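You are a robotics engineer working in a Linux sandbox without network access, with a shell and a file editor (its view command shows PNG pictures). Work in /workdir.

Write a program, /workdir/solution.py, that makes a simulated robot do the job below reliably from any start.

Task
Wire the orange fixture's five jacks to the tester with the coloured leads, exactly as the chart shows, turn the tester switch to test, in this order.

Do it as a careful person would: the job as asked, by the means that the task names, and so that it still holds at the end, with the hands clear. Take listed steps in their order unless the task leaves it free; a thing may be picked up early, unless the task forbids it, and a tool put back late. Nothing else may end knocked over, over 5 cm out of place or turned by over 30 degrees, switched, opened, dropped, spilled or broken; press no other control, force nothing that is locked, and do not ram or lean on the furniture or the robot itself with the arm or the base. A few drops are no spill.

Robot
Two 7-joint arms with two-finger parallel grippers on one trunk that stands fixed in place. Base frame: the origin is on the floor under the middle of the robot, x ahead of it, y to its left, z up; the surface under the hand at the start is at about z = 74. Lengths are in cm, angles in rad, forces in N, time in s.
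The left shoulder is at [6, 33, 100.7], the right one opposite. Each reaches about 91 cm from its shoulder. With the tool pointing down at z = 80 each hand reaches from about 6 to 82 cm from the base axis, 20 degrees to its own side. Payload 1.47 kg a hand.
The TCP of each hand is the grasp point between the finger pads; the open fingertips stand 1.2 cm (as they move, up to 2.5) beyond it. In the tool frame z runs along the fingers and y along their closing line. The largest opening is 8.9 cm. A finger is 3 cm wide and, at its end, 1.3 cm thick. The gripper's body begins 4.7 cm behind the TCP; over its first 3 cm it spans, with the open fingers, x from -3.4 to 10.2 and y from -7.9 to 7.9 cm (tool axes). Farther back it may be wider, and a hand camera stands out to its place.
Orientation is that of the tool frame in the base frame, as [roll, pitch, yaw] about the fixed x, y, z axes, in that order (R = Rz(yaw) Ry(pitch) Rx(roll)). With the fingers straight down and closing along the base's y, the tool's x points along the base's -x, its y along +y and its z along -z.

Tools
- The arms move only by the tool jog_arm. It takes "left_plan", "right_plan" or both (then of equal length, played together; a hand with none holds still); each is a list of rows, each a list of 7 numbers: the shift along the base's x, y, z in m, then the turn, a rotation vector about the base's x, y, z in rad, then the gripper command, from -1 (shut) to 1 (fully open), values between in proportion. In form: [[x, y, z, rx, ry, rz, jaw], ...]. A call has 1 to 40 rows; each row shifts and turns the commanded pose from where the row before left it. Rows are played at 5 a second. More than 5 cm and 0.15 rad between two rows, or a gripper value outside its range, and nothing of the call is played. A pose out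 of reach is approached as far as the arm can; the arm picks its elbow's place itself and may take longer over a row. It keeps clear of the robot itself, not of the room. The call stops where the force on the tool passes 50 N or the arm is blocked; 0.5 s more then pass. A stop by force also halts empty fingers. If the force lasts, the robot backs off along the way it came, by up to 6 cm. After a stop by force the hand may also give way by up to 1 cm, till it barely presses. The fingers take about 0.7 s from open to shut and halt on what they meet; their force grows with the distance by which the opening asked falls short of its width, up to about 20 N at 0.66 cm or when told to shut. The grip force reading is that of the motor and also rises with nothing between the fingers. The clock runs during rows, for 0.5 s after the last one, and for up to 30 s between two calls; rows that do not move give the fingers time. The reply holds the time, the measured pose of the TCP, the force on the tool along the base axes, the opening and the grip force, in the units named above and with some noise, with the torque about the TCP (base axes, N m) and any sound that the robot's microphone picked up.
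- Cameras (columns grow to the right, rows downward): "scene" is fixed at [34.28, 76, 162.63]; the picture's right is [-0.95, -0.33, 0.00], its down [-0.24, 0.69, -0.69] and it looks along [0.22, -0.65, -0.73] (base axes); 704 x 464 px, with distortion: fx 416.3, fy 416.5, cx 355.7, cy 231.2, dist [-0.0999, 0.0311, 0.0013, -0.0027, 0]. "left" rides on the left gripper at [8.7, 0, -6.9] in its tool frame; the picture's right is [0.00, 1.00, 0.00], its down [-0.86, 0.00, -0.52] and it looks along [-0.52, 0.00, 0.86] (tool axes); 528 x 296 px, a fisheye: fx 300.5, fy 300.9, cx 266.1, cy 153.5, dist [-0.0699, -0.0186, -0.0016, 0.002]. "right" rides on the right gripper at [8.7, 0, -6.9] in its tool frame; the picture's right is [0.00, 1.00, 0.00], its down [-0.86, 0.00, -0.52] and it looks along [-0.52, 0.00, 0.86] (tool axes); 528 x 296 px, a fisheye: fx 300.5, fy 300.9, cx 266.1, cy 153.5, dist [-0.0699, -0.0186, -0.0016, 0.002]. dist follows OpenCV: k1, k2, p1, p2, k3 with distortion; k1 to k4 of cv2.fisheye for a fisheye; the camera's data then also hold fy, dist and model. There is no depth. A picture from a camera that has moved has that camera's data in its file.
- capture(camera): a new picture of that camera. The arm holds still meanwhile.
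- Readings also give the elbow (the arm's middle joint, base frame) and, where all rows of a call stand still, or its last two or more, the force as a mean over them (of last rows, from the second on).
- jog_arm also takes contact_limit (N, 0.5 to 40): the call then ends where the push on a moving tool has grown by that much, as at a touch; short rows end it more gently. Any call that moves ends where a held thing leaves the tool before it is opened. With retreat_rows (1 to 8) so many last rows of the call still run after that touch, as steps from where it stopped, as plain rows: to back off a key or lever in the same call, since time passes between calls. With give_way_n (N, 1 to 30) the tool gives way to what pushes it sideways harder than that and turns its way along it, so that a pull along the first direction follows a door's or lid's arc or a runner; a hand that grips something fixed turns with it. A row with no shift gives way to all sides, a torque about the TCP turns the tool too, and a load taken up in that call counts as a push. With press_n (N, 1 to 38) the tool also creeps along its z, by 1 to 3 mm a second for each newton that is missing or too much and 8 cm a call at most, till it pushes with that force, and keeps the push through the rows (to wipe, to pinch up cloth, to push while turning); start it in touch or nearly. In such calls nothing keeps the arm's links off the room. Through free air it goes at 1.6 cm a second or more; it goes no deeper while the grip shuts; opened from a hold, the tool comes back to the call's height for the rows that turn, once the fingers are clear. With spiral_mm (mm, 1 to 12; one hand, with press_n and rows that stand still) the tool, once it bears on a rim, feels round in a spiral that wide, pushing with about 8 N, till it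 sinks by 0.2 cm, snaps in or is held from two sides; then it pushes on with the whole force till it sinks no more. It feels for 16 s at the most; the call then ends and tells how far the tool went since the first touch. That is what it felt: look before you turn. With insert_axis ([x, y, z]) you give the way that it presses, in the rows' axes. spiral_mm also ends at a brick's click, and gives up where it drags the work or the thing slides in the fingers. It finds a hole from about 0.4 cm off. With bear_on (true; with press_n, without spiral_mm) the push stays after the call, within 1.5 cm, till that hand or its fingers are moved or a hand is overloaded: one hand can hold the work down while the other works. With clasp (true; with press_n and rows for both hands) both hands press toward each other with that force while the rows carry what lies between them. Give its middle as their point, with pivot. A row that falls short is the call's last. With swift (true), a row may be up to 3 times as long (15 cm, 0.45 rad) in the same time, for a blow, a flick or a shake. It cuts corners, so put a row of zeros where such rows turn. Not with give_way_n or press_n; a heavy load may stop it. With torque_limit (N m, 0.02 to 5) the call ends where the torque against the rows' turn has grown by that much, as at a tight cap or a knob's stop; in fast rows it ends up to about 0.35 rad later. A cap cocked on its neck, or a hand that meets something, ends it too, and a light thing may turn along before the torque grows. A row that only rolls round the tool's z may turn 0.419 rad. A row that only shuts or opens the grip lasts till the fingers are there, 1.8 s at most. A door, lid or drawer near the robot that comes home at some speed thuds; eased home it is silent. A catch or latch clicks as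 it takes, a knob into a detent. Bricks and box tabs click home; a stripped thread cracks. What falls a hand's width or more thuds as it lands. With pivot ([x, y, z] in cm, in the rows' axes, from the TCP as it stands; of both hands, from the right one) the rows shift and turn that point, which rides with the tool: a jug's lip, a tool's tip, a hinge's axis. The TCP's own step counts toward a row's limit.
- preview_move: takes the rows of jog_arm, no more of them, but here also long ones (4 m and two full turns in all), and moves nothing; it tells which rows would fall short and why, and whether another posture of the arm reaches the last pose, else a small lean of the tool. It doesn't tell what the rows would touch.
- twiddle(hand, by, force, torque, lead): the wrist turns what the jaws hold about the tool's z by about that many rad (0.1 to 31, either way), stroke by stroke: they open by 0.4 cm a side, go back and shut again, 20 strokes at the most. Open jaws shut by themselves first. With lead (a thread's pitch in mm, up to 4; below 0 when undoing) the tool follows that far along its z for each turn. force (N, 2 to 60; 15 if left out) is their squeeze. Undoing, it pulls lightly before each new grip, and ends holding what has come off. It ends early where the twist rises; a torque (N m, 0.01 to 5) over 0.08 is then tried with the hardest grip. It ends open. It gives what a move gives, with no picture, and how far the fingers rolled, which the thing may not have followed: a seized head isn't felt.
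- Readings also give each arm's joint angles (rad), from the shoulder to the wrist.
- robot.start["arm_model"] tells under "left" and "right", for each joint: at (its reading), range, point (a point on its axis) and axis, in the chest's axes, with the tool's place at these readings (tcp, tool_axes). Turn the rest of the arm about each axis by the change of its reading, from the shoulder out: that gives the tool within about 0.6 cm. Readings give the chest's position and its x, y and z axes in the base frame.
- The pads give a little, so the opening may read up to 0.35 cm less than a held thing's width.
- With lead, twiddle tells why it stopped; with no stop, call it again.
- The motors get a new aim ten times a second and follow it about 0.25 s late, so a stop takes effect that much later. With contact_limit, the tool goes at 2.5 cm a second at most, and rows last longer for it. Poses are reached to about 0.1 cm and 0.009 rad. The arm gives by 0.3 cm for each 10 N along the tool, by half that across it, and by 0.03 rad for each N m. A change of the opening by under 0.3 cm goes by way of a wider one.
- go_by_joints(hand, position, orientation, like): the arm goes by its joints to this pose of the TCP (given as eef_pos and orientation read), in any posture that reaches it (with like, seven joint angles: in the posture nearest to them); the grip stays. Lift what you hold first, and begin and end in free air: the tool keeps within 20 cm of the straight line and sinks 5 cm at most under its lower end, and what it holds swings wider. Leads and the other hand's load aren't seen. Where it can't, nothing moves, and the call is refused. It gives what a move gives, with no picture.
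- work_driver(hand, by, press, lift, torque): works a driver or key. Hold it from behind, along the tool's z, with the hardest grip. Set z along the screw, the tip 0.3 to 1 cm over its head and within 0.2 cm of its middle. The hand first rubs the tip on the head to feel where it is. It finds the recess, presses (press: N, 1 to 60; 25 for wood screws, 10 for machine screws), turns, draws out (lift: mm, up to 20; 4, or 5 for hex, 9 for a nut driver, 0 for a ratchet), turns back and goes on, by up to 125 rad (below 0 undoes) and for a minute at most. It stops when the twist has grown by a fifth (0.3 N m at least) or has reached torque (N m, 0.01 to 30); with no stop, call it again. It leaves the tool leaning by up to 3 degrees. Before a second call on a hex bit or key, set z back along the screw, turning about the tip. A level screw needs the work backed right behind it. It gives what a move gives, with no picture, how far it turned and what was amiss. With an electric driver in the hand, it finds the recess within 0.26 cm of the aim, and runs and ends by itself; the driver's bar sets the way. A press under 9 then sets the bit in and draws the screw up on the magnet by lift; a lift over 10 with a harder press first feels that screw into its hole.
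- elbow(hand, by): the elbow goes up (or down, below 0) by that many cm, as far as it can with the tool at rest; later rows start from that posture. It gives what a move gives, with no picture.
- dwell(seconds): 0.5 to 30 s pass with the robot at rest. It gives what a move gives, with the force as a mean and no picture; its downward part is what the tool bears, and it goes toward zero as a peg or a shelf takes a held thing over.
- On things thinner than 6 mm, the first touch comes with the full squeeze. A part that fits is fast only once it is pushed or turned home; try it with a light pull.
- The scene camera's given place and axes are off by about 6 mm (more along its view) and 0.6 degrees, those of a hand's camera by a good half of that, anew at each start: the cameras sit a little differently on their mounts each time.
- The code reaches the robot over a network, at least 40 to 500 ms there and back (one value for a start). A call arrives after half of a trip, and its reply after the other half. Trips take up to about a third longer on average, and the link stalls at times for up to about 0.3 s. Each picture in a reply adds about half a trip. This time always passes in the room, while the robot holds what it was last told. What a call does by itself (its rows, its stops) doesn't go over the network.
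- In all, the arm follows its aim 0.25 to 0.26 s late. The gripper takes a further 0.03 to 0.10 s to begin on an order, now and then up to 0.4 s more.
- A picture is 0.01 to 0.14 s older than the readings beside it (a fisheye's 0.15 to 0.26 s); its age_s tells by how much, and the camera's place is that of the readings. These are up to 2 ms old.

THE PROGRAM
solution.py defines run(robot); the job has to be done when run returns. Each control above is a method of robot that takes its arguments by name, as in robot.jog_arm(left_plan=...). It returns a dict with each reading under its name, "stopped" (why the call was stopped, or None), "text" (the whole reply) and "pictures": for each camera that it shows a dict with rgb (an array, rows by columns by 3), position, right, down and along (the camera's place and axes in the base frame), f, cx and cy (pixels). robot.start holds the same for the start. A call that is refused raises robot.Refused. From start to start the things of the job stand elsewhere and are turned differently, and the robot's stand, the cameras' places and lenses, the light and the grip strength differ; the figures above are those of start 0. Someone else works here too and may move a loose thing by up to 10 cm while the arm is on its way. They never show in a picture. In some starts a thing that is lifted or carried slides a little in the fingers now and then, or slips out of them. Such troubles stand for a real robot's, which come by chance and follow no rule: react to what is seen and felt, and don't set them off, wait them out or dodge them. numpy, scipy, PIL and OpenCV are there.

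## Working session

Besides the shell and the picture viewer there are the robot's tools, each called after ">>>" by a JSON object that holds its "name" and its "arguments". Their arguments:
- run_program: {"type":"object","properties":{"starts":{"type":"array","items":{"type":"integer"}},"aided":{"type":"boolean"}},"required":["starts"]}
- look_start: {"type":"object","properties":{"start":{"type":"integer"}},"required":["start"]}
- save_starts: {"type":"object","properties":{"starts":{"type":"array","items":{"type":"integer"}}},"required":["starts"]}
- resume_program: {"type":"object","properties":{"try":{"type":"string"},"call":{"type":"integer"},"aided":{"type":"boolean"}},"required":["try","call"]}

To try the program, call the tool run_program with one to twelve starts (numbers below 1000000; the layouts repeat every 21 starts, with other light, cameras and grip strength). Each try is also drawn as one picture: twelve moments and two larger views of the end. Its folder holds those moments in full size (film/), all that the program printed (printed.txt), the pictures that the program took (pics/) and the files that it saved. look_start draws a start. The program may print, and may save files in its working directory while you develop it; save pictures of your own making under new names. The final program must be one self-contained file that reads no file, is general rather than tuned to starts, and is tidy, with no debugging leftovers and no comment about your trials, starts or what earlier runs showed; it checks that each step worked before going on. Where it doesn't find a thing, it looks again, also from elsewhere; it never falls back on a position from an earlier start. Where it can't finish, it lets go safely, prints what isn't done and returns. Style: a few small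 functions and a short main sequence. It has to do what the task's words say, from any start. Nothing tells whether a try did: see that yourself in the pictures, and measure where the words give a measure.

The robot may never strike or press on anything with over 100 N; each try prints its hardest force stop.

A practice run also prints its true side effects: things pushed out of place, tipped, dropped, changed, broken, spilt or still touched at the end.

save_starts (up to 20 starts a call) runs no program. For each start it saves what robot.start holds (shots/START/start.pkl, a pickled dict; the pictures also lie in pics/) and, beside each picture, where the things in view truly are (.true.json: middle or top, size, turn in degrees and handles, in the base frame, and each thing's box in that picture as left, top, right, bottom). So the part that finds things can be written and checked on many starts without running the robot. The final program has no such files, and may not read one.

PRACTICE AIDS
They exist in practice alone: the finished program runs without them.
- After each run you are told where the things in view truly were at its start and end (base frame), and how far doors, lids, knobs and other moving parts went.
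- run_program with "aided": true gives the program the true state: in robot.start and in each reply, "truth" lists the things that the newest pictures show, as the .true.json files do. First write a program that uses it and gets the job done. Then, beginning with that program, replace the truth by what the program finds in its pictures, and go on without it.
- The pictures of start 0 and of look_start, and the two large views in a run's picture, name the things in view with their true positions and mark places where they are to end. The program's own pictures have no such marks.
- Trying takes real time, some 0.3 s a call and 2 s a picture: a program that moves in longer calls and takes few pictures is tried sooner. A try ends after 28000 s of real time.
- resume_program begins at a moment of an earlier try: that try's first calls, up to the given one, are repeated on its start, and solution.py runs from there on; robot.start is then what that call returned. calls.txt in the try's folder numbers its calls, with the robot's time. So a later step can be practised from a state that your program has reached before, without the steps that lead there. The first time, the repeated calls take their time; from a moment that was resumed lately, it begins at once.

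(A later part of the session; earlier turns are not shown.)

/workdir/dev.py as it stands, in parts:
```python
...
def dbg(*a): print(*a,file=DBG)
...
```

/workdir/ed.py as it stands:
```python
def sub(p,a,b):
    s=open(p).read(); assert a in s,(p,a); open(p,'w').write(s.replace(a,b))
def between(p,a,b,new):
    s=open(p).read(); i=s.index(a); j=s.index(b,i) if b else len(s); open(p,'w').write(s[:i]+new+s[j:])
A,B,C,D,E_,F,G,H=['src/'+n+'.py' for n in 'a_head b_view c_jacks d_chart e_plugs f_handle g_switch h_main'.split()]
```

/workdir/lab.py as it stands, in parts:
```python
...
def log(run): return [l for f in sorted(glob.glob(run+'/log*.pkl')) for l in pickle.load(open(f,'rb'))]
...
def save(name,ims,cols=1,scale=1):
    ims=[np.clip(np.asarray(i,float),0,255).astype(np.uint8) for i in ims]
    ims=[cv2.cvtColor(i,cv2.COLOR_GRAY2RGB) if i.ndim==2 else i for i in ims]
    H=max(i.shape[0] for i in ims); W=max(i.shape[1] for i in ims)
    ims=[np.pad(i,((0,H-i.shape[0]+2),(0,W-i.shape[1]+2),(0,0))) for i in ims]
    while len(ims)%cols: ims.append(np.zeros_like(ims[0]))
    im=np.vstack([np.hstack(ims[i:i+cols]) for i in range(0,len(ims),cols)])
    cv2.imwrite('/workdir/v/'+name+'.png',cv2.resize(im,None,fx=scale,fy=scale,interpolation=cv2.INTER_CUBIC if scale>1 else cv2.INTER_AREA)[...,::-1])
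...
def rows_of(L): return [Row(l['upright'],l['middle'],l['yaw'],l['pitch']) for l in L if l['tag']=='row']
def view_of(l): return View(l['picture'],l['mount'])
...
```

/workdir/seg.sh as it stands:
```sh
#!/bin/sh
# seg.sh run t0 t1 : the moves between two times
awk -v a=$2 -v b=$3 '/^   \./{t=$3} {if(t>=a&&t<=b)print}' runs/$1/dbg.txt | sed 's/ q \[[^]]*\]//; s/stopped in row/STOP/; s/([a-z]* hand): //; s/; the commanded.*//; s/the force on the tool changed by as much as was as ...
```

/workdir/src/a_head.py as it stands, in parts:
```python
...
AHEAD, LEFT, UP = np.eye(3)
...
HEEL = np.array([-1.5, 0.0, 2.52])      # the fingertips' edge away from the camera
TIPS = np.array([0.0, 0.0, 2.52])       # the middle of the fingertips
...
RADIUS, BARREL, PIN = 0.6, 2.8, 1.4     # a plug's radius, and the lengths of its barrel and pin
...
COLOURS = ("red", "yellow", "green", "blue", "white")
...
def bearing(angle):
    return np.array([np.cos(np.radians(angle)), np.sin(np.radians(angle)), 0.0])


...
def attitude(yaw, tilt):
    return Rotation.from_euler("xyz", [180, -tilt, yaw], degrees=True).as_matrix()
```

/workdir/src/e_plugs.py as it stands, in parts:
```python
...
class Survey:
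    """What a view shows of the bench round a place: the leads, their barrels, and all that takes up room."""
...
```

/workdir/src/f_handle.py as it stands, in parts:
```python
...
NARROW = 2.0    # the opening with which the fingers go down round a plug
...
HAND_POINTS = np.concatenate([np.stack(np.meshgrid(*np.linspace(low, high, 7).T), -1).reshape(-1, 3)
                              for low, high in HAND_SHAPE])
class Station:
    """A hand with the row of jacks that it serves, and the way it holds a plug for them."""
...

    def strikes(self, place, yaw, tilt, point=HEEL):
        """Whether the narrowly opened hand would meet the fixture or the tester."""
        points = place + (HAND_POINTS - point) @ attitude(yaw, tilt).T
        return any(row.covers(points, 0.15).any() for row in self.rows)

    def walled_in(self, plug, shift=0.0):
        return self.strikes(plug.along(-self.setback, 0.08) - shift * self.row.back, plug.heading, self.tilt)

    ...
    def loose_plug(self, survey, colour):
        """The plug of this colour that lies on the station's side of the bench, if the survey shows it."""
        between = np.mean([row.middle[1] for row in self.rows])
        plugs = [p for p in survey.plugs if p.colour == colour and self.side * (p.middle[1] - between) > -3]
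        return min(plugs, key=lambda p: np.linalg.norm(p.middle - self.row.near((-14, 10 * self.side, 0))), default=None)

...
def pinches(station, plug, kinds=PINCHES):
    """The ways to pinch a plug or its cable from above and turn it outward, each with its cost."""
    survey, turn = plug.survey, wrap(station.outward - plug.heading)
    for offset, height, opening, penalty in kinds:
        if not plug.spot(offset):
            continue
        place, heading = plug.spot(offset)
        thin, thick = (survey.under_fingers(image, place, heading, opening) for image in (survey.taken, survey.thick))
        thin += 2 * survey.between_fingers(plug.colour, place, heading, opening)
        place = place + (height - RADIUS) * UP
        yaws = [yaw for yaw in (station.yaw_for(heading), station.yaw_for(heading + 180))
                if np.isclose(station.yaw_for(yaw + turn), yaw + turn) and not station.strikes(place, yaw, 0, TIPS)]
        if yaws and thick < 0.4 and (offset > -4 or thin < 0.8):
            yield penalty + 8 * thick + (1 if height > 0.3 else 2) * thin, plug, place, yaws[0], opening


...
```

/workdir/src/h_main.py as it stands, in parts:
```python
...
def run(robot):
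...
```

```bash
cd /workdir; grep -n "passed its limit" runs/035_start118/dbg.txt | cut -c1-330; grep -n "TROUBLE" runs/035_start118/dbg.txt | cut -c1-200; n=$(grep -n "passed its limit" runs/035_start118/dbg.txt | head -1 | cut -d: -f1); sed -n "$((n-10)),$((n+10))p" runs/035_start118/dbg.txt | cut -c1-220
```

```text
333:   . l 468.2 [47.24 11.   89.55] y13 t30 F [ 0.  -1.7 -0.2] w 5.09 q [ 2.38  0.41 -1.77  2.55  0.16  0.3   0.75] stopped in row 4 (left hand): the force on the tool passed its limit at 61 N (the readings are from after the stop); the commanded pose is now the measured one
334:468.2 TROUBLE check_jacks the left hand was stopped in row 4 (left hand): the force on the tool passed its limit at 61 N (the readings are from after the stop)
334:468.2 TROUBLE check_jacks the left hand was stopped in row 4 (left hand): the force on the tool passed its limit at 61 N (the readings are from after the stop)
   . l 446.4 [50.29 21.2  95.89] y0 t31 F [0.1 1.2 0.2] w 8.88 q [ 1.19 -0.46 -0.88  2.52 -0.99  0.59  1.03] 
   . l 447.5 [50.3  21.25 95.87] y0 t31 F [ 0.5 -0.5  1.6] w 8.88 q [ 1.19 -0.46 -0.88  2.52 -0.99  0.59  1.03] 
   # 62 hook
   . l 450.0 [55.25 11.87 88.03] y-0 t30 F [ 0.2 -0.2  0. ] w 0.0 q [ 1.34  0.2  -0.92  2.36 -0.36  0.2   0.8 ] 
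   . l 454.4 [58.3  12.06 78.83] y-0 t30 F [ 0.   1.1 -0.4] w 0.0 q [ 0.96  0.5  -0.56  2.28 -0.16 -0.04  0.68] 
   . l 456.9 [58.33 11.84 76.89] y0 t30 F [-0.2 -0.1  0.7] w 0.0 q [ 0.92  0.56 -0.52  2.26 -0.15 -0.08  0.68] stopped in row 8 (left hand): the force on the tool changed by as much as was asked; the commanded pose now l
   . l 461.5 [50.92 11.56 77.05] y0 t31 F [ 7.  -3.5  4.6] w 0.0 q [ 1.28  0.49 -0.75  2.51 -0.07 -0.19  0.73] 
   . l 464.1 [47.5  11.61 77.52] y0 t31 F [16.1 -2.2  5.7] w 0.0 q [ 1.49  0.46 -0.88  2.62 -0.01 -0.22  0.74] 
   . l 465.5 [47.34 11.71 79.22] y0 t31 F [10.7 -1.8  2.9] w 0.0 q [ 1.61  0.42 -1.01  2.63  0.02 -0.14  0.71] 
   . l 466.9 [47.27 11.27 88.85] y0 t31 F [17.2 -9.6 -6.1] w 0.0 q [ 2.42  0.34 -1.83  2.61  0.07  0.17  0.59] 
   . l 468.2 [47.24 11.   89.55] y13 t30 F [ 0.  -1.7 -0.2] w 5.09 q [ 2.38  0.41 -1.77  2.55  0.16  0.3   0.75] stopped in row 4 (left hand): the force on the tool passed its limit at 61 N (the readings are from after t
468.2 TROUBLE check_jacks the left hand was stopped in row 4 (left hand): the force on the tool passed its limit at 61 N (the readings are from after the stop)
   . l 472.8 [57.81 23.55 94.57] y143 t-9 F [ 0.2 -0.3  0. ] w 8.88 q [ 1.4   0.61 -1.48  1.94  0.8   1.15  2.13] 
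   . l 473.6 [58.54 25.16 94.89] y150 t-10 F [0.7 0.1 0. ] w 8.88 q [ 1.39  0.62 -1.5   1.96  0.82  1.12  2.19] 
   . l 474.7 [58.53 25.21 94.89] y150 t-10 F [ 0.4 -1.4  1. ] w 8.88 q [ 1.39  0.62 -1.51  1.96  0.82  1.12  2.19] 
   # 63 check_jacks
468.2 check_jacks fixture white:0.10 blue:0.10 green:None yellow:None red:None
   . l 477.7 [ 53.07  30.19 101.87] y90 t31 F [-0.6 -0.4 -0.9] w 8.88 q [ 1.61  0.63 -1.61  1.88  0.1   1.3   1.54] 
   . l 478.8 [ 53.1   30.17 101.87] y91 t31 F [ 0.9 -0.2 -0.2] w 8.88 q [ 1.61  0.63 -1.61  1.87  0.1   1.3   1.54] 
   # 64 find_plugs
474.7 find_plugs -> green@[56.9, 27.4],71
```

View /workdir/v/a.png

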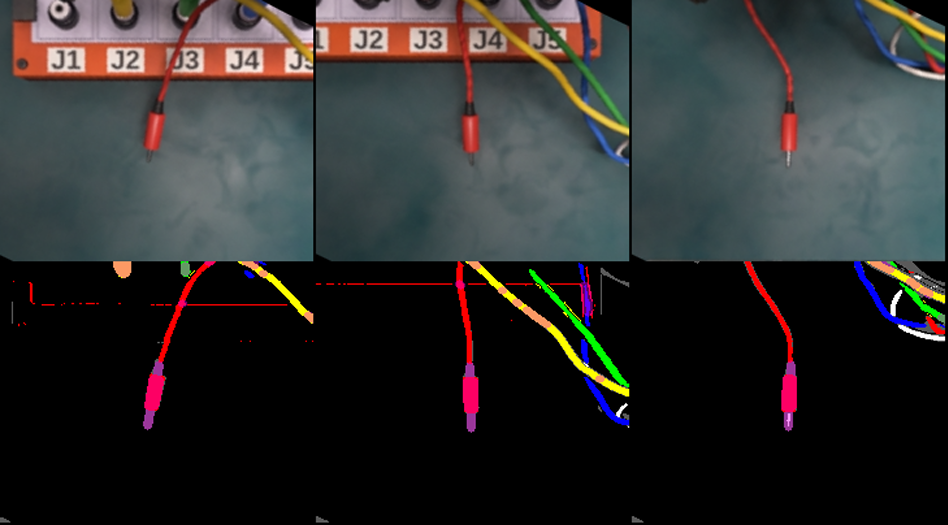

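```bash
cd /workdir; ./seg.sh 035_start125 733 815 200 | grep -v "#"; cat hk.py; python3 - <<'E'
from lab import *
L=log('runs/035_start118')
ims=[l['picture']['rgb'] for l in L if 'picture' in l and 440<l['time']<480]
print([(l['tag'],l['time']) for l in L if 'picture' in l and 440<l['time']<480])
save('a',ims[:4],2,1)
E
```

```text
   . l 733.5 [62.35 20.98 89.33] y149 t31 F [0.  0.3 0.2] w 8.87 
733.5 SHIFT fixture red@[59.1, 23.3],169 crowd 0.00
   . l 738.8 [ 44.83  27.25 100.25] y7 t31 F [ 0.6 -0.6  0.3] w 8.87 
   . l 739.7 [ 44.3   28.   100.73] y0 t31 F [ 0.  -0.8  0.7] w 8.87 
   . l 740.9 [ 44.32  27.99 100.73] y0 t31 F [-0.5 -0.7  0. ] w 8.87 
733.5 free_place -> [57.9  18.58 74.6 ]
740.9 pinch red at 0.0
   . l 743.9 [59.15 23.1  85.73] y-11 t0 F [ 1.5 -1.4 -1. ] w 1.82 
   . l 747.3 [59.01 23.19 79.  ] y-11 t0 F [ 0.   0.8 -0.3] w 1.82 
   . l 749.1 [59.01 23.18 76.84] y-11 t-0 F [0.  0.1 0.6] w 1.82 
   . l 750.8 [59.01 23.19 76.84] y-11 t-0 F [ 0.2 -0.2  0.3] w 1.25 
   . l 752.0 [58.88 23.27 80.99] y-11 t-0 F [ 0.8 -0.4 -0.4] w 1.25 
   . l 755.1 [57.86 18.61 80.83] y-90 t-0 F [0.  0.4 0.4] w 1.25 
   . l 757.5 [57.82 18.46 77.02] y-90 t-0 F [0.1 0.1 0. ] w 1.25 
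   . l 758.8 [57.9  18.48 77.06] y-90 t-0 F [0.6 0.1 0. ] w 2.03 
   . l 759.9 [57.83 18.43 81.5 ] y-90 t-0 F [ 0.2  0.4 -0.6] w 2.03 
   . l 761.3 [57.69 18.42 89.42] y-90 t-0 F [-0.2  0.1 -0.4] w 2.03 
   . l 766.0 [47.46 14.34 92.71] y51 t-6 F [ 0.9 -0.3 -0.1] w 8.89 
   . l 769.6 [58.66 25.08 94.91] y150 t-10 F [ 0.7 -1.   0.6] w 8.89 
   . l 770.8 [58.65 25.07 94.87] y150 t-10 F [ 0.5 -0.6  1.1] w 8.89 
   . l 772.8 [55.42 13.3  95.04] y150 t-10 F [ 0.6  1.2 -0.9] w 8.89 
   . l 774.0 [55.4  13.26 95.08] y150 t-10 F [ 0.6 -0.2 -0.2] w 8.89 
   . l 776.9 [60.11 30.53 94.93] y120 t-10 F [ 0.4 -0.1  0. ] w 8.89 
   . l 778.1 [60.06 30.53 94.94] y120 t-10 F [ 0.4 -0.2 -0.2] w 8.89 
761.3 check_jacks fixture white:0.10 blue:0.05 green:0.10 yellow:0.10 red:None
   . l 780.8 [ 53.19  30.17 101.85] y90 t31 F [0.4 0.2 0.9] w 8.89 
   . l 782.1 [ 53.13  30.08 101.76] y90 t31 F [ 0.   0.7 -0.2] w 8.89 
778.1 find_plugs -> red@[57.6, 17.8],172
   . l 785.8 [60.98 15.88 89.13] y150 t31 F [ 0.8 -0.6 -1.4] w 8.89 
   . l 787.0 [60.98 15.9  89.18] y150 t31 F [ 0.  -0.8  0.5] w 8.89 
787.0 SHIFT fixture red@[57.5, 18.1],-177 crowd 0.00
   . l 792.3 [ 44.79  26.99 100.18] y7 t31 F [ 1.   0.4 -0.2] w 8.89 
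   . l 793.2 [ 44.26  27.93 100.73] y0 t31 F [1.  1.5 0.4] w 8.89 
   . l 794.4 [ 44.3   28.04 100.74] y0 t31 F [-0.3 -0.2  0.3] w 8.89 
787.0 free_place -> [51.9  18.08 74.6 ]
794.4 pinch red at -1.6
   . l 797.5 [59.24 18.   85.74] y2 t-0 F [-0.7  0.3 -0.3] w 1.89 
   . l 800.9 [58.83 18.03 78.88] y3 t-0 F [ 0.4  0.1 -0.1] w 1.89 
   . l 802.8 [58.98 18.12 76.83] y3 t0 F [-0.1  0.1  0.1] w 1.89 
   . l 804.1 [58.97 18.12 76.84] y3 t0 F [-0.1 -0.4  0.1] w 1.23 
   . l 805.2 [58.87 18.17 80.98] y3 t0 F [-0.9 -0.4 -0.7] w 1.23 
   . l 809.0 [51.73 16.39 80.8 ] y-90 t0 F [-0.2  0.2  0. ] w 1.19 
   . l 811.3 [51.77 16.45 76.95] y-90 t0 F [0.3 0.1 0.8] w 1.19 
   . l 812.6 [51.79 16.43 76.99] y-90 t-0 F [0.1 0.9 0.1] w 2.0 
   . l 813.9 [51.69 16.63 81.6 ] y-90 t-0 F [-0.3 -0.2  0.6] w 2.0 
"""hk.py run@t ... : the hook's surveys"""
from lab import *
import sys
ims=[]
for a in sys.argv[1:]:
    run,t=a.split('@'); L=log('runs/'+run); rows=rows_of(L)
    l=[l for l in L if l['tag']=='hook' and l['time']>=float(t)][0]
    v=view_of(l); row=[r for r in rows if r.upright==(l['hand']=='left')][0]
    S=Survey(v,rows,row.near((-13,0,28)),16,26)
    ims+=[S.rgb[::-1,::-1],paint(S)]
save('a',ims,2,1.3)
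[('next_step', 442.7), ('hook', 447.5), ('check_jacks', 474.7), ('find_plugs', 478.8)]
```

View /workdir/v/a.png

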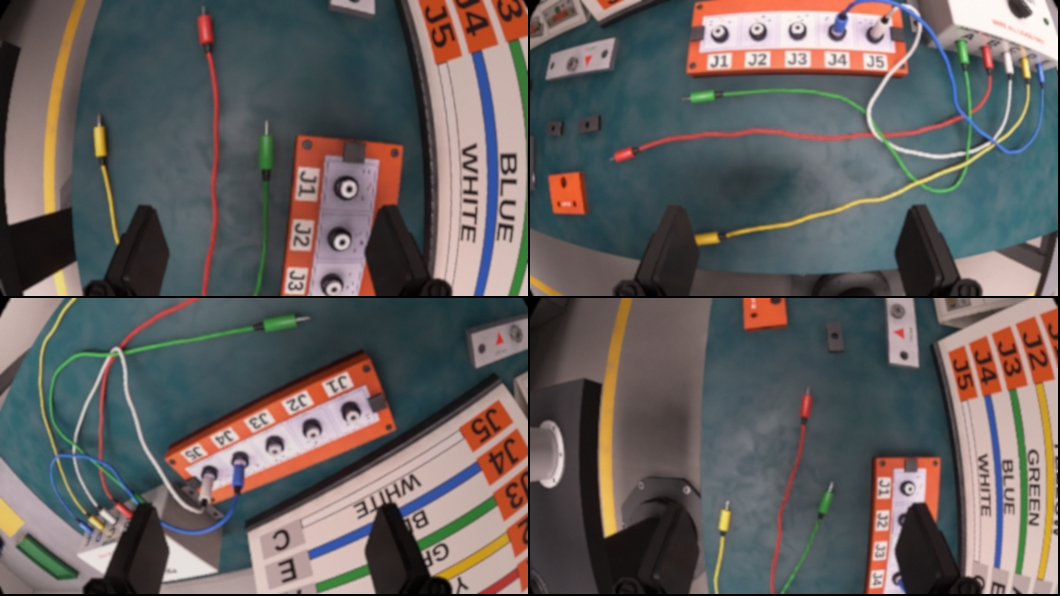

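```bash
cd /workdir; ls runs/035_start125 runs/035_start125/film | head -40; python3 - <<'E'
from lab import *
L=log('runs/035_start125')
T=[l for l in L if 'picture' in l and l['tag']=='check_jacks' and 520<l['time']<830]
print([(l['time']) for l in T])
ims=[l['picture']['rgb'] for l in T[1::3]]
save('a',ims[:6],2,1)
E
```

```text
runs/035_start125:
calls.txt
dbg.txt
film
film.png
log.pkl
log1.pkl
log2.pkl
log3.pkl
pics
printed.txt
solution.py

runs/035_start125/film:
00_0s.png
01_49s.png
02_99s.png
03_160s.png
04_258s.png
05_405s.png
06_625s.png
07_778s.png
08_966s.png
09_1191s.png
10_1469s.png
11_1799s.png
[532.1, 570.3, 620.8, 667.3, 670.4, 674.5, 716.2, 720.0, 724.1, 770.8, 774.0, 778.1, 824.8, 827.9]
```

View /workdir/v/a.png

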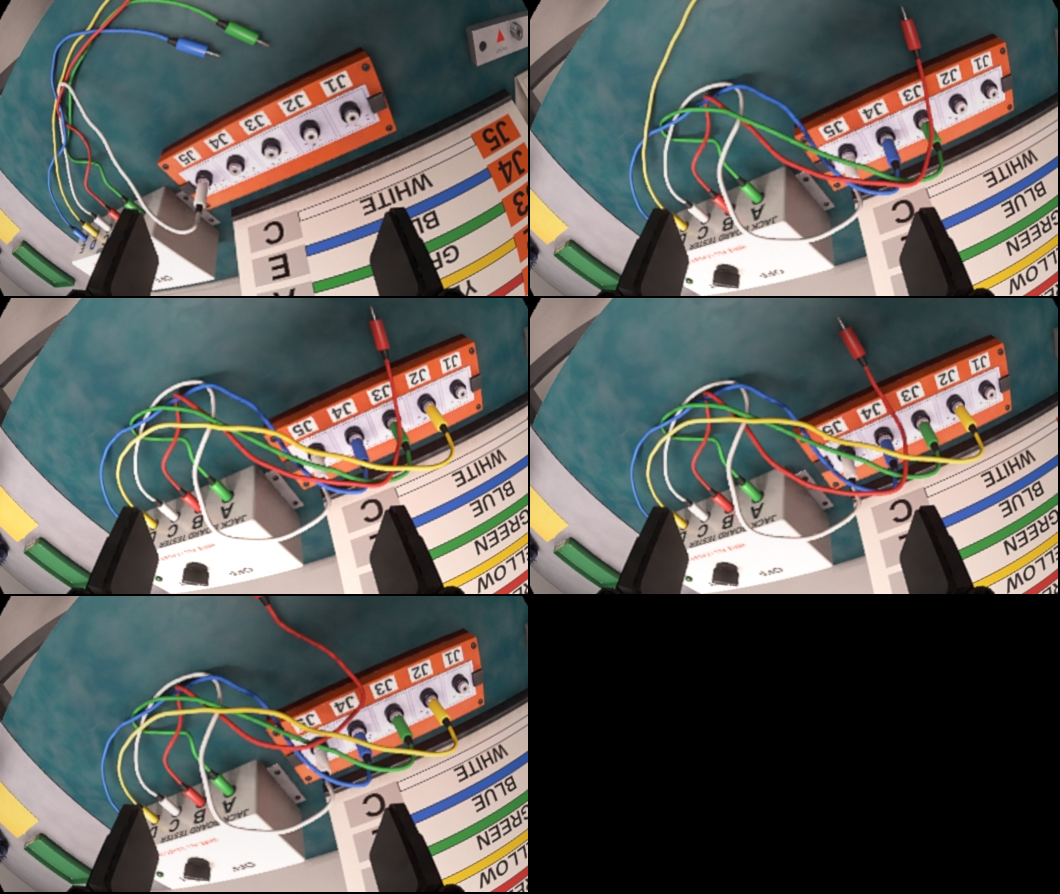

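```bash
cd /workdir; python3 - <<'E'
import glob,re,numpy as np
H={'tester':[], 'fixture':[]}; hooks=[]
for f in sorted(glob.glob('runs/0[23]*/dbg.txt')):
    L=open(f).read().split('\n'); run=f[5:-8]
    for i,l in enumerate(L):
        m=re.match(r'([\d.]+) PLUG_IN (\w+) (\w+)@\[(.*?)\],(-?\d+)',l)
        if m:
            j=next((k for k in range(i+1,len(L)) if 'check_jacks' in L[k]),len(L))
            seg='\n'.join(L[i:j]); out=90 if m[2]=='fixture' else -90
            d=(int(m[5])-out+180)%360-180; d*=np.sign(out)
            if d>25 or d<-60: H[m[2]].append((int(d),run[:3]+run[9:].replace('t','_'),m[4],'TROUBLE' in seg,seg.count('out of reach')))
        m=re.match(r'([\d.]+) HOOK (\w+) (\w+)@\[(.*?)\]',l)
        if m and run>='026':
            j=next((k for k in range(i+1,len(L)) if '# ' in L[k] and 'check_jacks' in L[k]),len(L))
            rows=[x for x in L[i:j] if x.startswith('   .')]
            P=[(np.array(re.findall(r'-?\d+\.?\d*',x.split('[')[1].split(']')[0]),float),np.array(re.findall(r'-?\d+\.?\d*',x.split('F [')[1].split(']')[0]),float),'stopped' in x) for x in rows]
            low=[p for p in P if p[0][2]<80.5]
            print(run,m[2],m[3],m[4],'|',' '.join('(%.0f,%.0f,%.1f) F%.0f,%.0f%s'%(*p[0],np.hypot(*p[1][:2]),p[1][2],'S'*p[2]) for p in low[1:]))
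for k in H:
    print(k); seen=set()
    for h in sorted(H[k]):
        if h[1:3] not in seen: print('  ',*h)
        seen.add(h[1:3])
E
```

```text
026_start100 tester green 62.4, -19.7 | (64,-20,76.8) F0,-1S (62,-20,77.2) F0,0S (63,-20,78.8) F1,0
026_start100 tester green 62.4, -19.7 | (64,-20,76.9) F1,1S (62,-20,76.9) F2,4 (63,-20,78.7) F1,0
026_start100 tester red 64.4, -7.2 | (65,-4,76.9) F1,1S (63,-4,76.9) F3,2S (65,-4,78.8) F0,-1
026_start100 tester red 62.3, -7.7 | (64,-8,76.9) F1,-0S (63,-8,76.9) F1,0S (64,-8,78.9) F0,0
026_start100 tester red 62.1, -7.6 | (63,-8,76.9) F1,0S (62,-8,76.9) F1,0S (63,-8,79.0) F0,-0
026_start102 fixture green 60.8, 32.6 | (60,8,76.9) F1,0S (59,8,76.8) F2,3S (60,8,79.0) F0,-0
026_start102 fixture green 60.9, 32.5 | (60,10,76.9) F0,0S (59,10,76.8) F2,2S (60,10,78.9) F1,-1
026_start102 fixture green 60.8, 32.6 | (60,11,76.9) F0,1S (58,11,76.8) F1,2S (60,11,78.9) F0,-1
026_start102 fixture green 61.0, 32.6 | (60,14,76.9) F1,0S (55,14,76.9) F2,4S (60,14,79.1) F0,1
026_start102 fixture green 61.2, 33.0 | (60,27,76.9) F0,-0S (59,27,76.9) F2,2S (60,27,78.8) F1,-0
026_start102 fixture green 61.2, 33.0 | (60,28,76.9) F0,0S (59,28,76.8) F1,1S (60,28,78.8) F1,-0
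026_start102 fixture green 61.1, 33.0 | (60,29,76.9) F1,0S (59,29,76.9) F3,2S (60,29,78.9) F1,-0
026_start102 fixture green 60.9, 33.0 | (60,30,76.9) F0,0S (59,30,76.9) F4,4S (60,30,78.9) F0,1
026_start102 fixture green 60.4, 33.2 | (60,30,76.8) F1,0S (58,30,76.9) F2,3 (59,30,78.6) F1,0
026_start103 tester red 65.1, -9.9 | (65,-5,76.9) F1,-0S (64,-5,76.9) F2,2S (65,-5,79.0) F1,-0
026_start103 tester red 63.8, -9.9 | (65,-9,76.9) F1,0S (62,-9,77.1) F1,2S (65,-9,78.9) F1,0
026_start103 tester red 63.3, -10.1 | (64,-10,76.8) F1,1S (63,-10,77.1) F1,2S (64,-10,78.7) F0,-0
026_start103 tester red 63.1, -10.0 | (64,-10,76.9) F1,-0S (62,-10,77.2) F5,7 (62,-10,79.1) F1,0
026_start103 tester white 64.3, -22.8 | (65,-23,77.0) F0,0S (64,-23,77.4) F1,-0S (65,-23,78.9) F1,0
026_start103 tester red 63.0, -10.1 | (64,-10,76.9) F1,1S (62,-10,77.0) F2,4 (62,-10,78.9) F1,-1
026_start103 tester red 62.7, -10.1 | (63,-10,77.2) F0,-0S (62,-10,77.4) F3,4 (62,-10,79.3) F1,0
026_start103 tester red 62.4, -10.2 | (63,-10,76.9) F0,0S (62,-10,76.9) F2,3 (62,-10,78.9) F0,0
026_start103 tester red 62.1, -10.1 | (63,-10,76.9) F0,0S (62,-10,77.1) F3,5 (62,-10,78.9) F0,0
026_start103 fixture green 60.2, 33.3 | (55,4,76.9) F0,0S (54,4,76.9) F2,2S (55,4,78.9) F0,0
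026_start103 fixture green 60.2, 33.3 | (60,11,76.9) F0,0S (56,11,76.9) F2,2S (60,11,78.8) F1,1
026_start103 fixture green 60.4, 33.4 | (57,12,76.8) F1,-0S (55,12,76.9) F1,-1S (57,12,78.9) F1,0
026_start103 fixture green 60.5, 33.5 | (59,18,76.9) F0,1S (59,18,76.8) F2,3S (59,18,78.8) F0,0
026_start103 fixture green 60.4, 33.5 | (60,18,76.8) F0,0S (59,18,76.9) F1,1S (60,18,78.7) F0,0
026_start103 fixture green 60.2, 33.5 | (59,20,76.8) F1,0S (58,20,76.8) F1,1S (59,20,78.9) F1,0
026_start104 fixture green 60.8, 28.4 | (61,6,76.9) F1,0S (58,6,76.9) F3,4S (61,6,78.9) F0,0
026_start104 fixture green 61.1, 27.7 | (60,18,76.9) F0,0S (56,18,76.9) F3,4S (60,18,78.8) F1,0
026_start86 fixture yellow 59.2, 30.6 | (57,10,76.9) F1,2S (56,10,76.8) F1,2S (57,10,78.8) F1,0
026_start89 tester green 63.9, -11.8 | (65,-9,76.8) F1,0S (61,-9,76.8) F4,4 (62,-9,78.7) F0,-0
026_start89 fixture green 58.0, 34.0 | (59,35,76.9) F1,-0S (58,35,76.9) F2,4 (58,35,78.6) F1,-0
026_start92 tester green 63.3, -11.5 | (64,-11,76.9) F0,-0S (62,-11,76.9) F2,3 (62,-11,78.8) F1,-1
026_start92 fixture green 58.9, 36.7 | (60,37,76.8) F1,1S (59,37,76.9) F2,3 (59,37,78.6) F1,0
026_start94 fixture white 59.8, 27.8 | (69,46,78.2) F1,-0S (68,46,78.3) F1,2S (69,46,80.2) F1,0
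026_start94 fixture white 59.9, 27.7 | (69,46,78.3) F0,0S (68,46,78.2) F1,-0S (69,46,80.2) F0,0
026_start94 fixture white 59.9, 27.7 | (69,47,78.2) F1,1S (61,46,76.9) F1,-0 (60,46,76.8) F3,3S (69,47,80.1) F1,-0
026_start94 fixture white 59.9, 27.7 | (69,46,78.2) F0,1S (61,47,77.0) F1,-0 (60,47,76.8) F1,3S (69,46,80.1) F0,0
026_start94 fixture white 59.8, 27.7 | (69,47,78.3) F1,-0S (61,47,76.9) F1,-2 (60,47,76.9) F1,1S (69,46,80.4) F1,0
026_start94 fixture white 59.8, 27.7 | (69,47,78.2) F0,0S (66,47,78.2) F1,2S (69,47,80.2) F1,-1
026_start94 fixture white 59.8, 27.8 | (69,47,78.2) F1,0S (61,47,76.9) F1,-0 (60,47,76.9) F1,0S (69,47,80.2) F1,1
026_start94 fixture white 59.8, 27.7 | (69,47,78.2) F1,0S (61,47,76.9) F1,-1 (59,47,76.8) F2,2S (69,47,80.3) F1,0
026_start94 fixture white 59.8, 27.7 | (69,47,78.2) F0,1S (61,47,77.0) F1,-1 (60,47,76.9) F2,2S (69,47,80.4) F1,0
026_start94 fixture white 59.8, 27.7 | (69,47,78.2) F0,1S (61,47,76.8) F1,-1 (60,47,76.8) F1,1S (69,47,80.2) F1,-0
026_start94 fixture white 59.8, 27.7 | (56,9,77.2) F1,1S (55,9,77.4) F1,1S (56,9,79.3) F0,0
026_start94 fixture white 59.9, 27.7 | (55,9,76.9) F0,1S (53,9,76.9) F1,1S (55,9,78.9) F1,-1
026_start94 fixture white 60.2, 28.9 | (60,17,77.2) F2,1S (54,17,77.2) F5,3 (54,17,78.9) F0,-0
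026_start94 fixture yellow 59.9, 28.3 | (57,6,76.8) F1,1S (56,6,76.8) F1,1S (57,6,78.7) F1,0
026_start94 fixture yellow 59.9, 28.3 | (60,14,77.3) F0,-0S (53,14,77.2) F4,2 (53,14,79.0) F0,1
026_start95 tester green 62.3, -19.6 | (64,-19,76.9) F1,0S (62,-19,76.9) F1,3 (63,-19,78.6) F0,-0
026_start95 tester red 64.0, -9.8 | (65,-7,76.9) F0,0S (61,-7,76.8) F2,3 (61,-7,78.7) F1,-0
026_start95 fixture green 59.8, 30.6 | (58,7,76.9) F2,0S (56,7,76.9) F1,2S (58,7,78.9) F1,-0
026_start95 fixture green 59.6, 30.7 | (60,12,78.0) F1,1S (53,11,76.9) F6,2 (50,11,76.9) F7,2 (50,11,78.5) F1,-0
026_start96 tester white 66.7, -11.5 | (65,0,76.9) F0,1S (64,0,76.9) F2,3S (65,0,78.8) F0,0
026_start96 tester white 66.6, -11.3 | (65,-3,76.8) F0,-0S (63,-3,76.9) F2,2S (65,-3,78.8) F1,0
026_start96 tester white 66.2, -11.1 | (65,-5,76.9) F1,0S (62,-5,76.9) F2,3S (65,-5,78.9) F1,1
026_start96 fixture green 62.2, 37.8 | (63,38,76.9) F1,-0S (62,38,76.8) F1,0S (63,38,78.9) F0,-0
026_start96 fixture green 61.5, 37.8 | (63,38,76.9) F1,1S (62,38,77.0) F1,-1S (63,38,78.9) F0,-0
026_start96 fixture green 60.9, 37.8 | (62,38,76.9) F0,0S (60,38,76.9) F2,3 (60,38,78.8) F1,1
026_start96 fixture green 59.3, 37.6 | (61,37,76.9) F1,1S (59,37,77.0) F1,0S (61,37,78.9) F1,0
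026_start96 fixture white 56.9, 37.7 | (59,39,77.1) F0,0S (57,39,77.0) F1,-0 (58,39,78.9) F1,-1
026_start96 fixture white 55.6, 37.3 | (58,39,77.2) F1,-1S (57,39,77.3) F0,1S (58,39,79.3) F0,-1
026_start96 fixture white 55.2, 37.1 | (57,39,77.2) F1,-0S (56,39,77.0) F2,2 (56,39,78.8) F1,0
026_start99 tester green 63.1, -14.8 | (64,-15,77.1) F1,1S (62,-15,76.9) F1,1 (62,-15,78.9) F1,-0
027_start102 fixture green 61.5, 32.6 | (60,10,76.8) F1,1S (52,10,76.8) F4,3 (48,10,76.9) F7,4 (49,10,78.6) F0,-0
027_start102 fixture green 59.0, 17.7 | (50,8,76.9) F1,0S (47,8,76.9) F7,1 (47,8,78.7) F0,0
027_start103 tester red 64.9, -9.9 | (65,-5,76.9) F1,1S (58,-5,76.9) F3,2 (58,-4,79.0) F1,-1
027_start103 tester white 63.7, -21.9 | (65,-21,76.9) F1,0S (61,-21,76.9) F2,3 (61,-21,78.7) F0,0
027_start103 tester blue 46.0, -17.1 | (49,1,76.9) F0,-0S (47,1,76.8) F4,4 (48,1,78.6) F1,0
027_start104 fixture green 60.7, 28.4 | (61,6,76.9) F1,0S (53,6,76.9) F3,4 (49,6,76.9) F4,2 (49,6,78.8) F1,-0
027_start94 fixture white 54.0, 31.0 | (55,32,76.8) F1,0S (51,32,76.9) F3,4 (51,32,78.8) F1,-0
027_start94 tester green 59.1, 0.4 | (62,-0,79.0) F3,0S (58,-0,77.9) F3,0 (58,-0,79.8) F0,0
027_start94 tester green 55.7, -2.2 | (61,1,76.9) F1,0S (54,0,77.1) F5,2S (60,1,78.6) F1,-0
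027_start94 tester green 57.6, 8.5 | 
027_start94 tester green 57.6, 8.4 | 
027_start94 tester green 57.5, 8.3 | 
027_start94 tester green 57.4, 8.3 | 
027_start94 tester green 57.5, 8.3 | 
027_start94 tester green 57.6, 8.4 | 
027_start94 tester green 57.5, 8.3 | 
027_start94 tester green 57.7, 8.6 | 
027_start94 tester green 57.6, 8.5 | 
027_start94 tester green 57.7, 8.6 | 
027_start94 tester green 57.6, 8.4 | 
027_start94 tester green 57.7, 8.6 | 
027_start94 tester green 57.7, 8.6 | (57,4,76.9) F1,1S (53,4,78.2) F7,2S (57,4,78.6) F1,1
027_start94 tester green 52.0, -4.1 | (54,-0,77.1) F1,1S (53,-1,77.5) F6,1S (54,-0,78.9) F0,-1
027_start94 tester green 55.3, 3.4 | (58,3,76.9) F1,0S (53,3,76.9) F6,3 (53,3,78.5) F1,-0
027_start96 tester white 66.6, -11.4 | (65,1,76.8) F1,0S (57,1,76.9) F3,4 (53,1,76.9) F3,3 (53,1,78.8) F1,-0
027_start98 tester green 65.2, -19.2 | (65,-2,77.0) F0,1S (57,-2,77.0) F4,3 (53,-2,77.0) F4,4 (53,-2,78.7) F1,0
027_start98 fixture green 60.4, 31.2 | (60,20,76.8) F1,1S (52,20,76.9) F3,3 (53,20,78.7) F1,-0
027_start98 fixture blue 50.9, 21.1 | (51,16,77.3) F1,-1S (47,16,76.9) F5,3 (47,16,78.4) F0,0
027_start98 fixture blue 50.9, 29.0 | (51,25,77.7) F1,1S (47,25,77.2) F0,0 (47,25,78.9) F1,-1
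027_start98 fixture white 46.1, 32.0 | (51,32,76.9) F1,2S (47,32,77.3) F6,8 (47,32,79.4) F0,1
031_start104 tester white 55.6, -17.0 | (57,-18,77.0) F1,2S (55,-18,77.3) F3,4 (55,-18,79.2) F1,1
032_start104 tester green 60.7, -21.6 | (63,-21,76.8) F1,1S (59,-22,77.2) F4,6 (59,-21,79.0) F1,1 (58,-20,78.9) F1,0 (58,-20,76.9) F1,0 (58,-20,76.9) F1,0 (58,-20,79.3) F0,1 (63,1,80.4) F0,-0 (65,1,80.2) F1,-1S (61,1,80.3) F3,0
033_start104 tester green 65.6, -1.1 | 
033_start104 tester green 65.6, -1.1 | 
033_start104 tester blue 51.4, -9.9 | (51,-5,76.8) F0,0S (47,-5,76.8) F3,2 (47,-5,78.8) F0,-0
033_start104 tester blue 47.7, -10.2 | (49,-0,76.9) F1,-0S (47,-0,76.9) F2,4 (48,-0,78.7) F1,-0
033_start104 tester red 62.3, -5.9 | (64,-6,76.9) F1,-0S (59,-6,76.9) F3,4 (59,-6,78.7) F0,0
034_start107 fixture yellow 45.4, 31.6 | (49,22,76.9) F1,-0S (47,22,76.9) F4,4 (47,22,78.7) F1,-0
034_start109 tester green 58.7, -26.9 | (60,-26,76.9) F1,0S (56,-26,77.7) F5,7 (56,-26,79.4) F1,1
034_start109 tester red 58.9, -19.2 | (59,-16,76.9) F1,0S (54,-16,76.9) F3,4 (55,-16,78.8) F0,0
034_start109 fixture white 56.4, 18.9 | (55,10,76.9) F0,0S (48,10,76.9) F3,3 (48,11,78.8) F0,0
034_start110 tester green 63.8, -11.7 | (65,-10,76.9) F0,0S (61,-10,76.9) F4,4 (61,-10,78.9) F0,-1
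034_start112 tester green 58.0, -2.9 | (59,-3,76.9) F0,0S (55,-3,76.9) F1,2 (56,-3,78.8) F0,-0
034_start113 tester green 63.1, -11.5 | (64,-11,76.8) F0,-0S (61,-11,77.8) F4,9 (61,-12,79.1) F0,0
034_start113 fixture blue 49.4, 28.9 | (50,26,77.1) F0,-1S (47,26,76.9) F3,4 (48,26,78.6) F1,0
034_start114 tester green 60.2, -5.9 | (60,9,76.9) F1,0S (52,9,76.9) F3,3 (48,9,76.9) F3,3 (48,9,78.7) F1,0
034_start114 tester green 56.5, 6.0 | (59,6,76.9) F0,1S (54,6,76.9) F2,2 (55,6,78.8) F0,-1
034_start114 tester green 55.2, 7.8 | (57,8,77.1) F0,0S (52,8,76.9) F4,5 (53,8,78.5) F1,0
034_start114 tester green 55.4, 9.9 | (57,10,77.0) F2,-0S (53,10,76.9) F3,3 (53,10,78.7) F1,-0
034_start115 fixture white 55.1, 31.8 | (57,32,76.9) F1,0S (53,32,76.9) F4,4 (53,32,78.8) F1,1
034_start116 tester red 64.2, -9.8 | (65,-7,76.9) F0,0S (59,-7,76.9) F3,4 (60,-7,78.7) F0,0
035_start117 tester white 66.4, -11.3 | (64,1,76.9) F1,2S (57,1,76.8) F3,3 (52,1,76.9) F4,4 (53,1,78.7) F1,-0
035_start118 tester red 65.9, -7.4 | (65,4,76.9) F1,-0S (57,4,76.9) F3,2 (53,4,76.9) F4,4 (54,4,78.7) F1,0
035_start118 fixture green 60.6, 31.7 | (58,12,76.9) F0,1S (51,12,77.0) F8,5 (48,12,77.5) F16,6 (47,12,79.2) F11,3
035_start119 tester green 65.4, -19.1 | (65,-2,77.1) F0,-0S (57,-2,77.1) F4,3 (53,-2,77.1) F5,4 (53,-2,78.8) F1,0
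035_start120 tester green 63.0, -15.1 | (64,-15,76.9) F0,1S (61,-15,77.0) F3,4 (61,-15,78.8) F1,1
035_start120 fixture white 56.9, 37.0 | (59,39,76.9) F1,-0S (56,39,76.9) F2,2 (56,39,78.8) F1,-1
035_start121 tester green 62.5, -19.5 | (63,-20,77.0) F1,0S (60,-20,77.2) F2,3 (61,-20,79.3) F0,-0
035_start121 tester red 64.4, -7.2 | (65,-4,76.9) F0,-1S (59,-5,76.8) F4,3 (60,-5,78.8) F1,1
035_start122 tester yellow 52.6, -3.6 | (54,-3,76.9) F2,1S (50,-4,76.9) F4,2 (50,-4,78.7) F1,0
035_start123 fixture green 60.8, 31.9 | (60,9,76.9) F2,1S (52,9,76.9) F3,2 (48,9,76.8) F3,3 (48,9,78.6) F0,-1
035_start123 fixture blue 48.3, 28.3 | (49,26,76.9) F1,0S (47,26,77.0) F2,3 (47,26,78.8) F1,1
035_start124 tester red 64.8, -9.8 | (65,-4,76.8) F1,-1S (57,-4,76.8) F3,4 (58,-4,78.8) F1,-0
035_start125 fixture green 60.5, 28.4 | (61,6,76.8) F1,0S (53,6,76.8) F4,3 (49,6,76.8) F4,3 (49,6,78.8) F1,0
035_start125 fixture blue 52.3, 22.5 | (53,18,77.2) F1,1S (47,18,77.2) F5,3 (47,18,79.0) F1,0
035_start126 fixture green 61.2, 33.0 | (60,24,76.9) F0,1S (53,24,76.8) F3,3 (53,24,78.7) F1,-0
035_start128 fixture red 53.3, 29.1 | (54,24,76.9) F1,1S (48,24,76.9) F6,4 (48,24,78.8) F0,0
tester
   26 031104 57.7, -21.8 True 0
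   30 031104 60.6, -22.6 True 0
   34 031104 46.5, -20.6 True 0
   34 031104 57.6, -22.9 True 0
   47 031104 62.3, -22.1 True 0
   78 031104 47.2, -20.7 True 0
fixture
   -75 02573 63.8, 5.8 False 0
   27 035122 52.1, 33.6 False 0
   28 02696 54.4, 23.3 False 0
   29 026104 49.2, 34.7 False 0
   30 035120 43.5, 29.2 False 0
   32 02696 54.1, 37.0 False 0
   32 034110 50.2, 37.3 False 0
   32 034113 51.5, 28.4 False 0
   33 02266 43.9, 24.4 False 0
   33 027104 55.5, 28.3 False 0
   33 035128 53.0, 25.8 False 0
   35 034105 51.5, 25.1 False 0
   36 034111 45.0, 27.0 False 0
   36 034113 51.2, 38.9 False 0
   36 035127 54.0, 23.4 False 0
   37 02278 44.6, 27.0 False 0
   43 02146 46.1, 14.4 False 0
   44 02699 46.1, 24.9 False 0
   45 02794 50.9, 30.0 False 0
   55 02696 48.6, 33.2 False 0
   85 035125 50.4, 15.0 True 14
   86 035125 50.3, 15.0 True 12
   87 035125 50.3, 14.9 True 14
   105 02798 42.5, 29.8 False 0
```

```bash
cd /workdir; cp -r src src_035; python3 - <<'E'
from ed import *
sub(F,'''    def strikes(self, place, yaw, tilt, point=HEEL):
        """Whether the narrowly opened hand would meet the fixture or the tester."""
        points = place + (HAND_POINTS - point) @ attitude(yaw, tilt).T
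''','''    def strikes(self, place, yaw, tilt, point=HEEL, opening=NARROW):
        """Whether the hand would meet the fixture or the tester."""
        closing = np.sign(HAND_POINTS) * LEFT * (HAND_POINTS[:, 2:] > -4.7) * (opening - NARROW) / 2
        points = place + (HAND_POINTS + closing - point) @ attitude(yaw, tilt).T
''')
sub(F,'''        place = place + (height - RADIUS) * UP
''','''        place = place + (height - RADIUS) * UP - 0.2 * station.row.back * station.walled_in(plug)
''')
sub(F,"not station.strikes(place, yaw, 0, TIPS)]","not station.strikes(place, yaw, 0, TIPS, opening)]")
E
cat > t13.py <<'E'
from lab import *
import re
for f in sorted(glob.glob('runs/027*/dbg.txt')+glob.glob('runs/03[45]*/dbg.txt')):
    T=open(f).read(); run=f[:-8]
    ms=[m for m in re.finditer(r'([\d.]+) SHIFT (\w+) (\w+)@.*\n[\d.]+ HOOK',T)]
    if not ms: continue
    L=log(run); rows=rows_of(L)
    for m in ms:
        l=[l for l in L if l['tag']=='next_step' and l['time']<=float(m[1])+0.01][-1]
        v=view_of(l); S=Survey(v,rows,v.position,12,12)
        st=Station(None,[r for r in rows if r.upright==(m[2]=='fixture')][0],rows,{c:0 for c in COLOURS})
        p=st.loose_plug(S,m[3])
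        if p: print(run[5:],m[1],m[2],m[3],p.middle[:2],int(p.heading),'walled' if st.walled_in(p) else '',['%.1f@%.1f'%(w[0],(w[2]-p.middle)@bearing(p.heading)) for w in pinches(st,p)])
E
timeout 500 python3 t13.py
```

```text
027_start102 347.2 fixture green [61.51 32.54] 96 walled ['6.8@3.2']
027_start102 535.1 fixture green [59.   17.72] 116 walled ['0.0@0.1', '0.8@-1.5', '1.0@1.7', '2.1@3.2']Traceback (most recent call last):
  File "/workdir/t13.py", line 9, in <module>
    l=[l for l in L if l['tag']=='next_step' and l['time']<=float(m[1])+0.01][-1]
      ~~~~~~~~~~~~~~~~~~~~~~~~~~~~~~~~~~~~~~~~~~~~~~~~~~~~~~~~~~~~~~~~~~~~~~~^^^^
IndexError: list index out of range
```

```bash
cd /workdir; sed -i "s/        l=\[l for l in L if l\['tag'\]=='next_step' and l\['time'\]<=float(m\[1\])+0.01\]\[-1\]/        l=[l for l in L if l['tag']=='next_step' and abs(l['time']-float(m[1]))<0.1]\n        if not l or len(rows)<2: continue\n        l=l[-1]/" t13.py; timeout 500 python3 t13.py
```

```text
027_start102 347.2 fixture green [61.51 32.54] 96 walled ['6.8@3.2']
027_start102 535.1 fixture green [59.   17.72] 116 walled ['0.0@0.1', '0.8@-1.5', '1.0@1.7', '2.1@3.2']
027_start104 287.9 fixture green [60.74 28.42] 90 walled ['2.0@3.2', '2.8@-5.9', '3.4@-7.5', '4.0@-9.0']
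027_start96 97.3 tester white [ 66.62 -11.41] -80 walled []
034_start107 489.5 fixture white [46.67 35.8 ] 107  ['1.0@1.6', '2.0@3.1']
034_start109 84.2 tester green [ 58.66 -26.87] -84 walled []
034_start109 117.2 tester red [ 58.93 -19.23] -69 walled []
034_start109 406.7 fixture white [56.36 18.88] 74 walled []
034_start110 89.9 tester green [ 63.77 -11.63] -85 walled []
034_start112 81.1 tester green [57.97 -2.9 ] -85 walled []
034_start113 73.5 tester green [ 63.14 -11.44] -86 walled []
034_start113 461.7 fixture white [51.49 28.35] -58  ['3.1@1.6', '2.0@3.2']
034_start114 124.0 tester green [60.19 -5.93] -87 walled ['2.0@3.1']
034_start114 472.0 tester green [56.49  6.01] -33  ['0.0@0.0', '0.8@-1.6', '1.4@-3.2', '2.2@-4.5', '2.8@-6.0', '3.4@-7.4']
034_start114 1167.9 tester green [55.18  7.74] -42  ['0.0@0.0', '0.8@-1.6', '1.4@-3.2', '2.2@-4.6', '2.8@-5.9']
034_start114 1882.5 tester green [55.43  9.88] -41  ['0.0@0.0', '0.8@-1.6', '1.4@-3.1', '2.3@-4.6', '2.8@-5.8']
034_start115 468.1 fixture white [55.09 31.81] 97  ['3.0@0.0', '4.3@-1.6', '5.1@1.6', '8.3@-3.1']
034_start116 144.1 tester red [64.16 -9.77] -81 walled []
035_start117 106.4 tester white [ 66.43 -11.35] -80 walled []
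035_start118 85.6 tester red [65.94 -7.43] -76 walled []
035_start118 442.7 fixture green [60.61 31.77] 94 walled ['2.0@3.2']
035_start119 88.7 tester green [ 65.36 -19.1 ] -84 walled []
035_start120 84.2 tester green [ 63.03 -15.06] -86 walled []
035_start120 345.9 fixture white [56.95 36.95] 87  []
035_start121 95.1 tester green [ 62.5  -19.54] -87 walled ['0.0@-0.0', '0.8@-1.6', '1.0@1.6', '2.0@3.1', '1.4@-3.2', '2.2@-4.5']
035_start121 129.1 tester red [64.41 -7.23] -69 walled []
035_start122 245.2 tester yellow [52.63 -3.62] -113  ['0.9@0.0', '1.9@-1.6', '2.2@1.6', '3.6@3.2', '3.1@-3.2', '2.6@-4.5', '2.8@-6.0', '3.5@-7.5', '5.5@-9.0']
035_start123 327.3 fixture green [60.76 31.98] 89 walled []
035_start124 95.8 tester red [64.8  -9.83] -80 walled []
035_start125 319.6 fixture green [60.49 28.45] 90 walled ['2.0@3.2', '1.4@-3.1', '2.2@-4.5', '2.8@-6.0', '3.4@-7.5', '4.0@-9.0']
035_start126 401.2 fixture green [61.19 32.98] 80 walled ['7.3@3.1']
```

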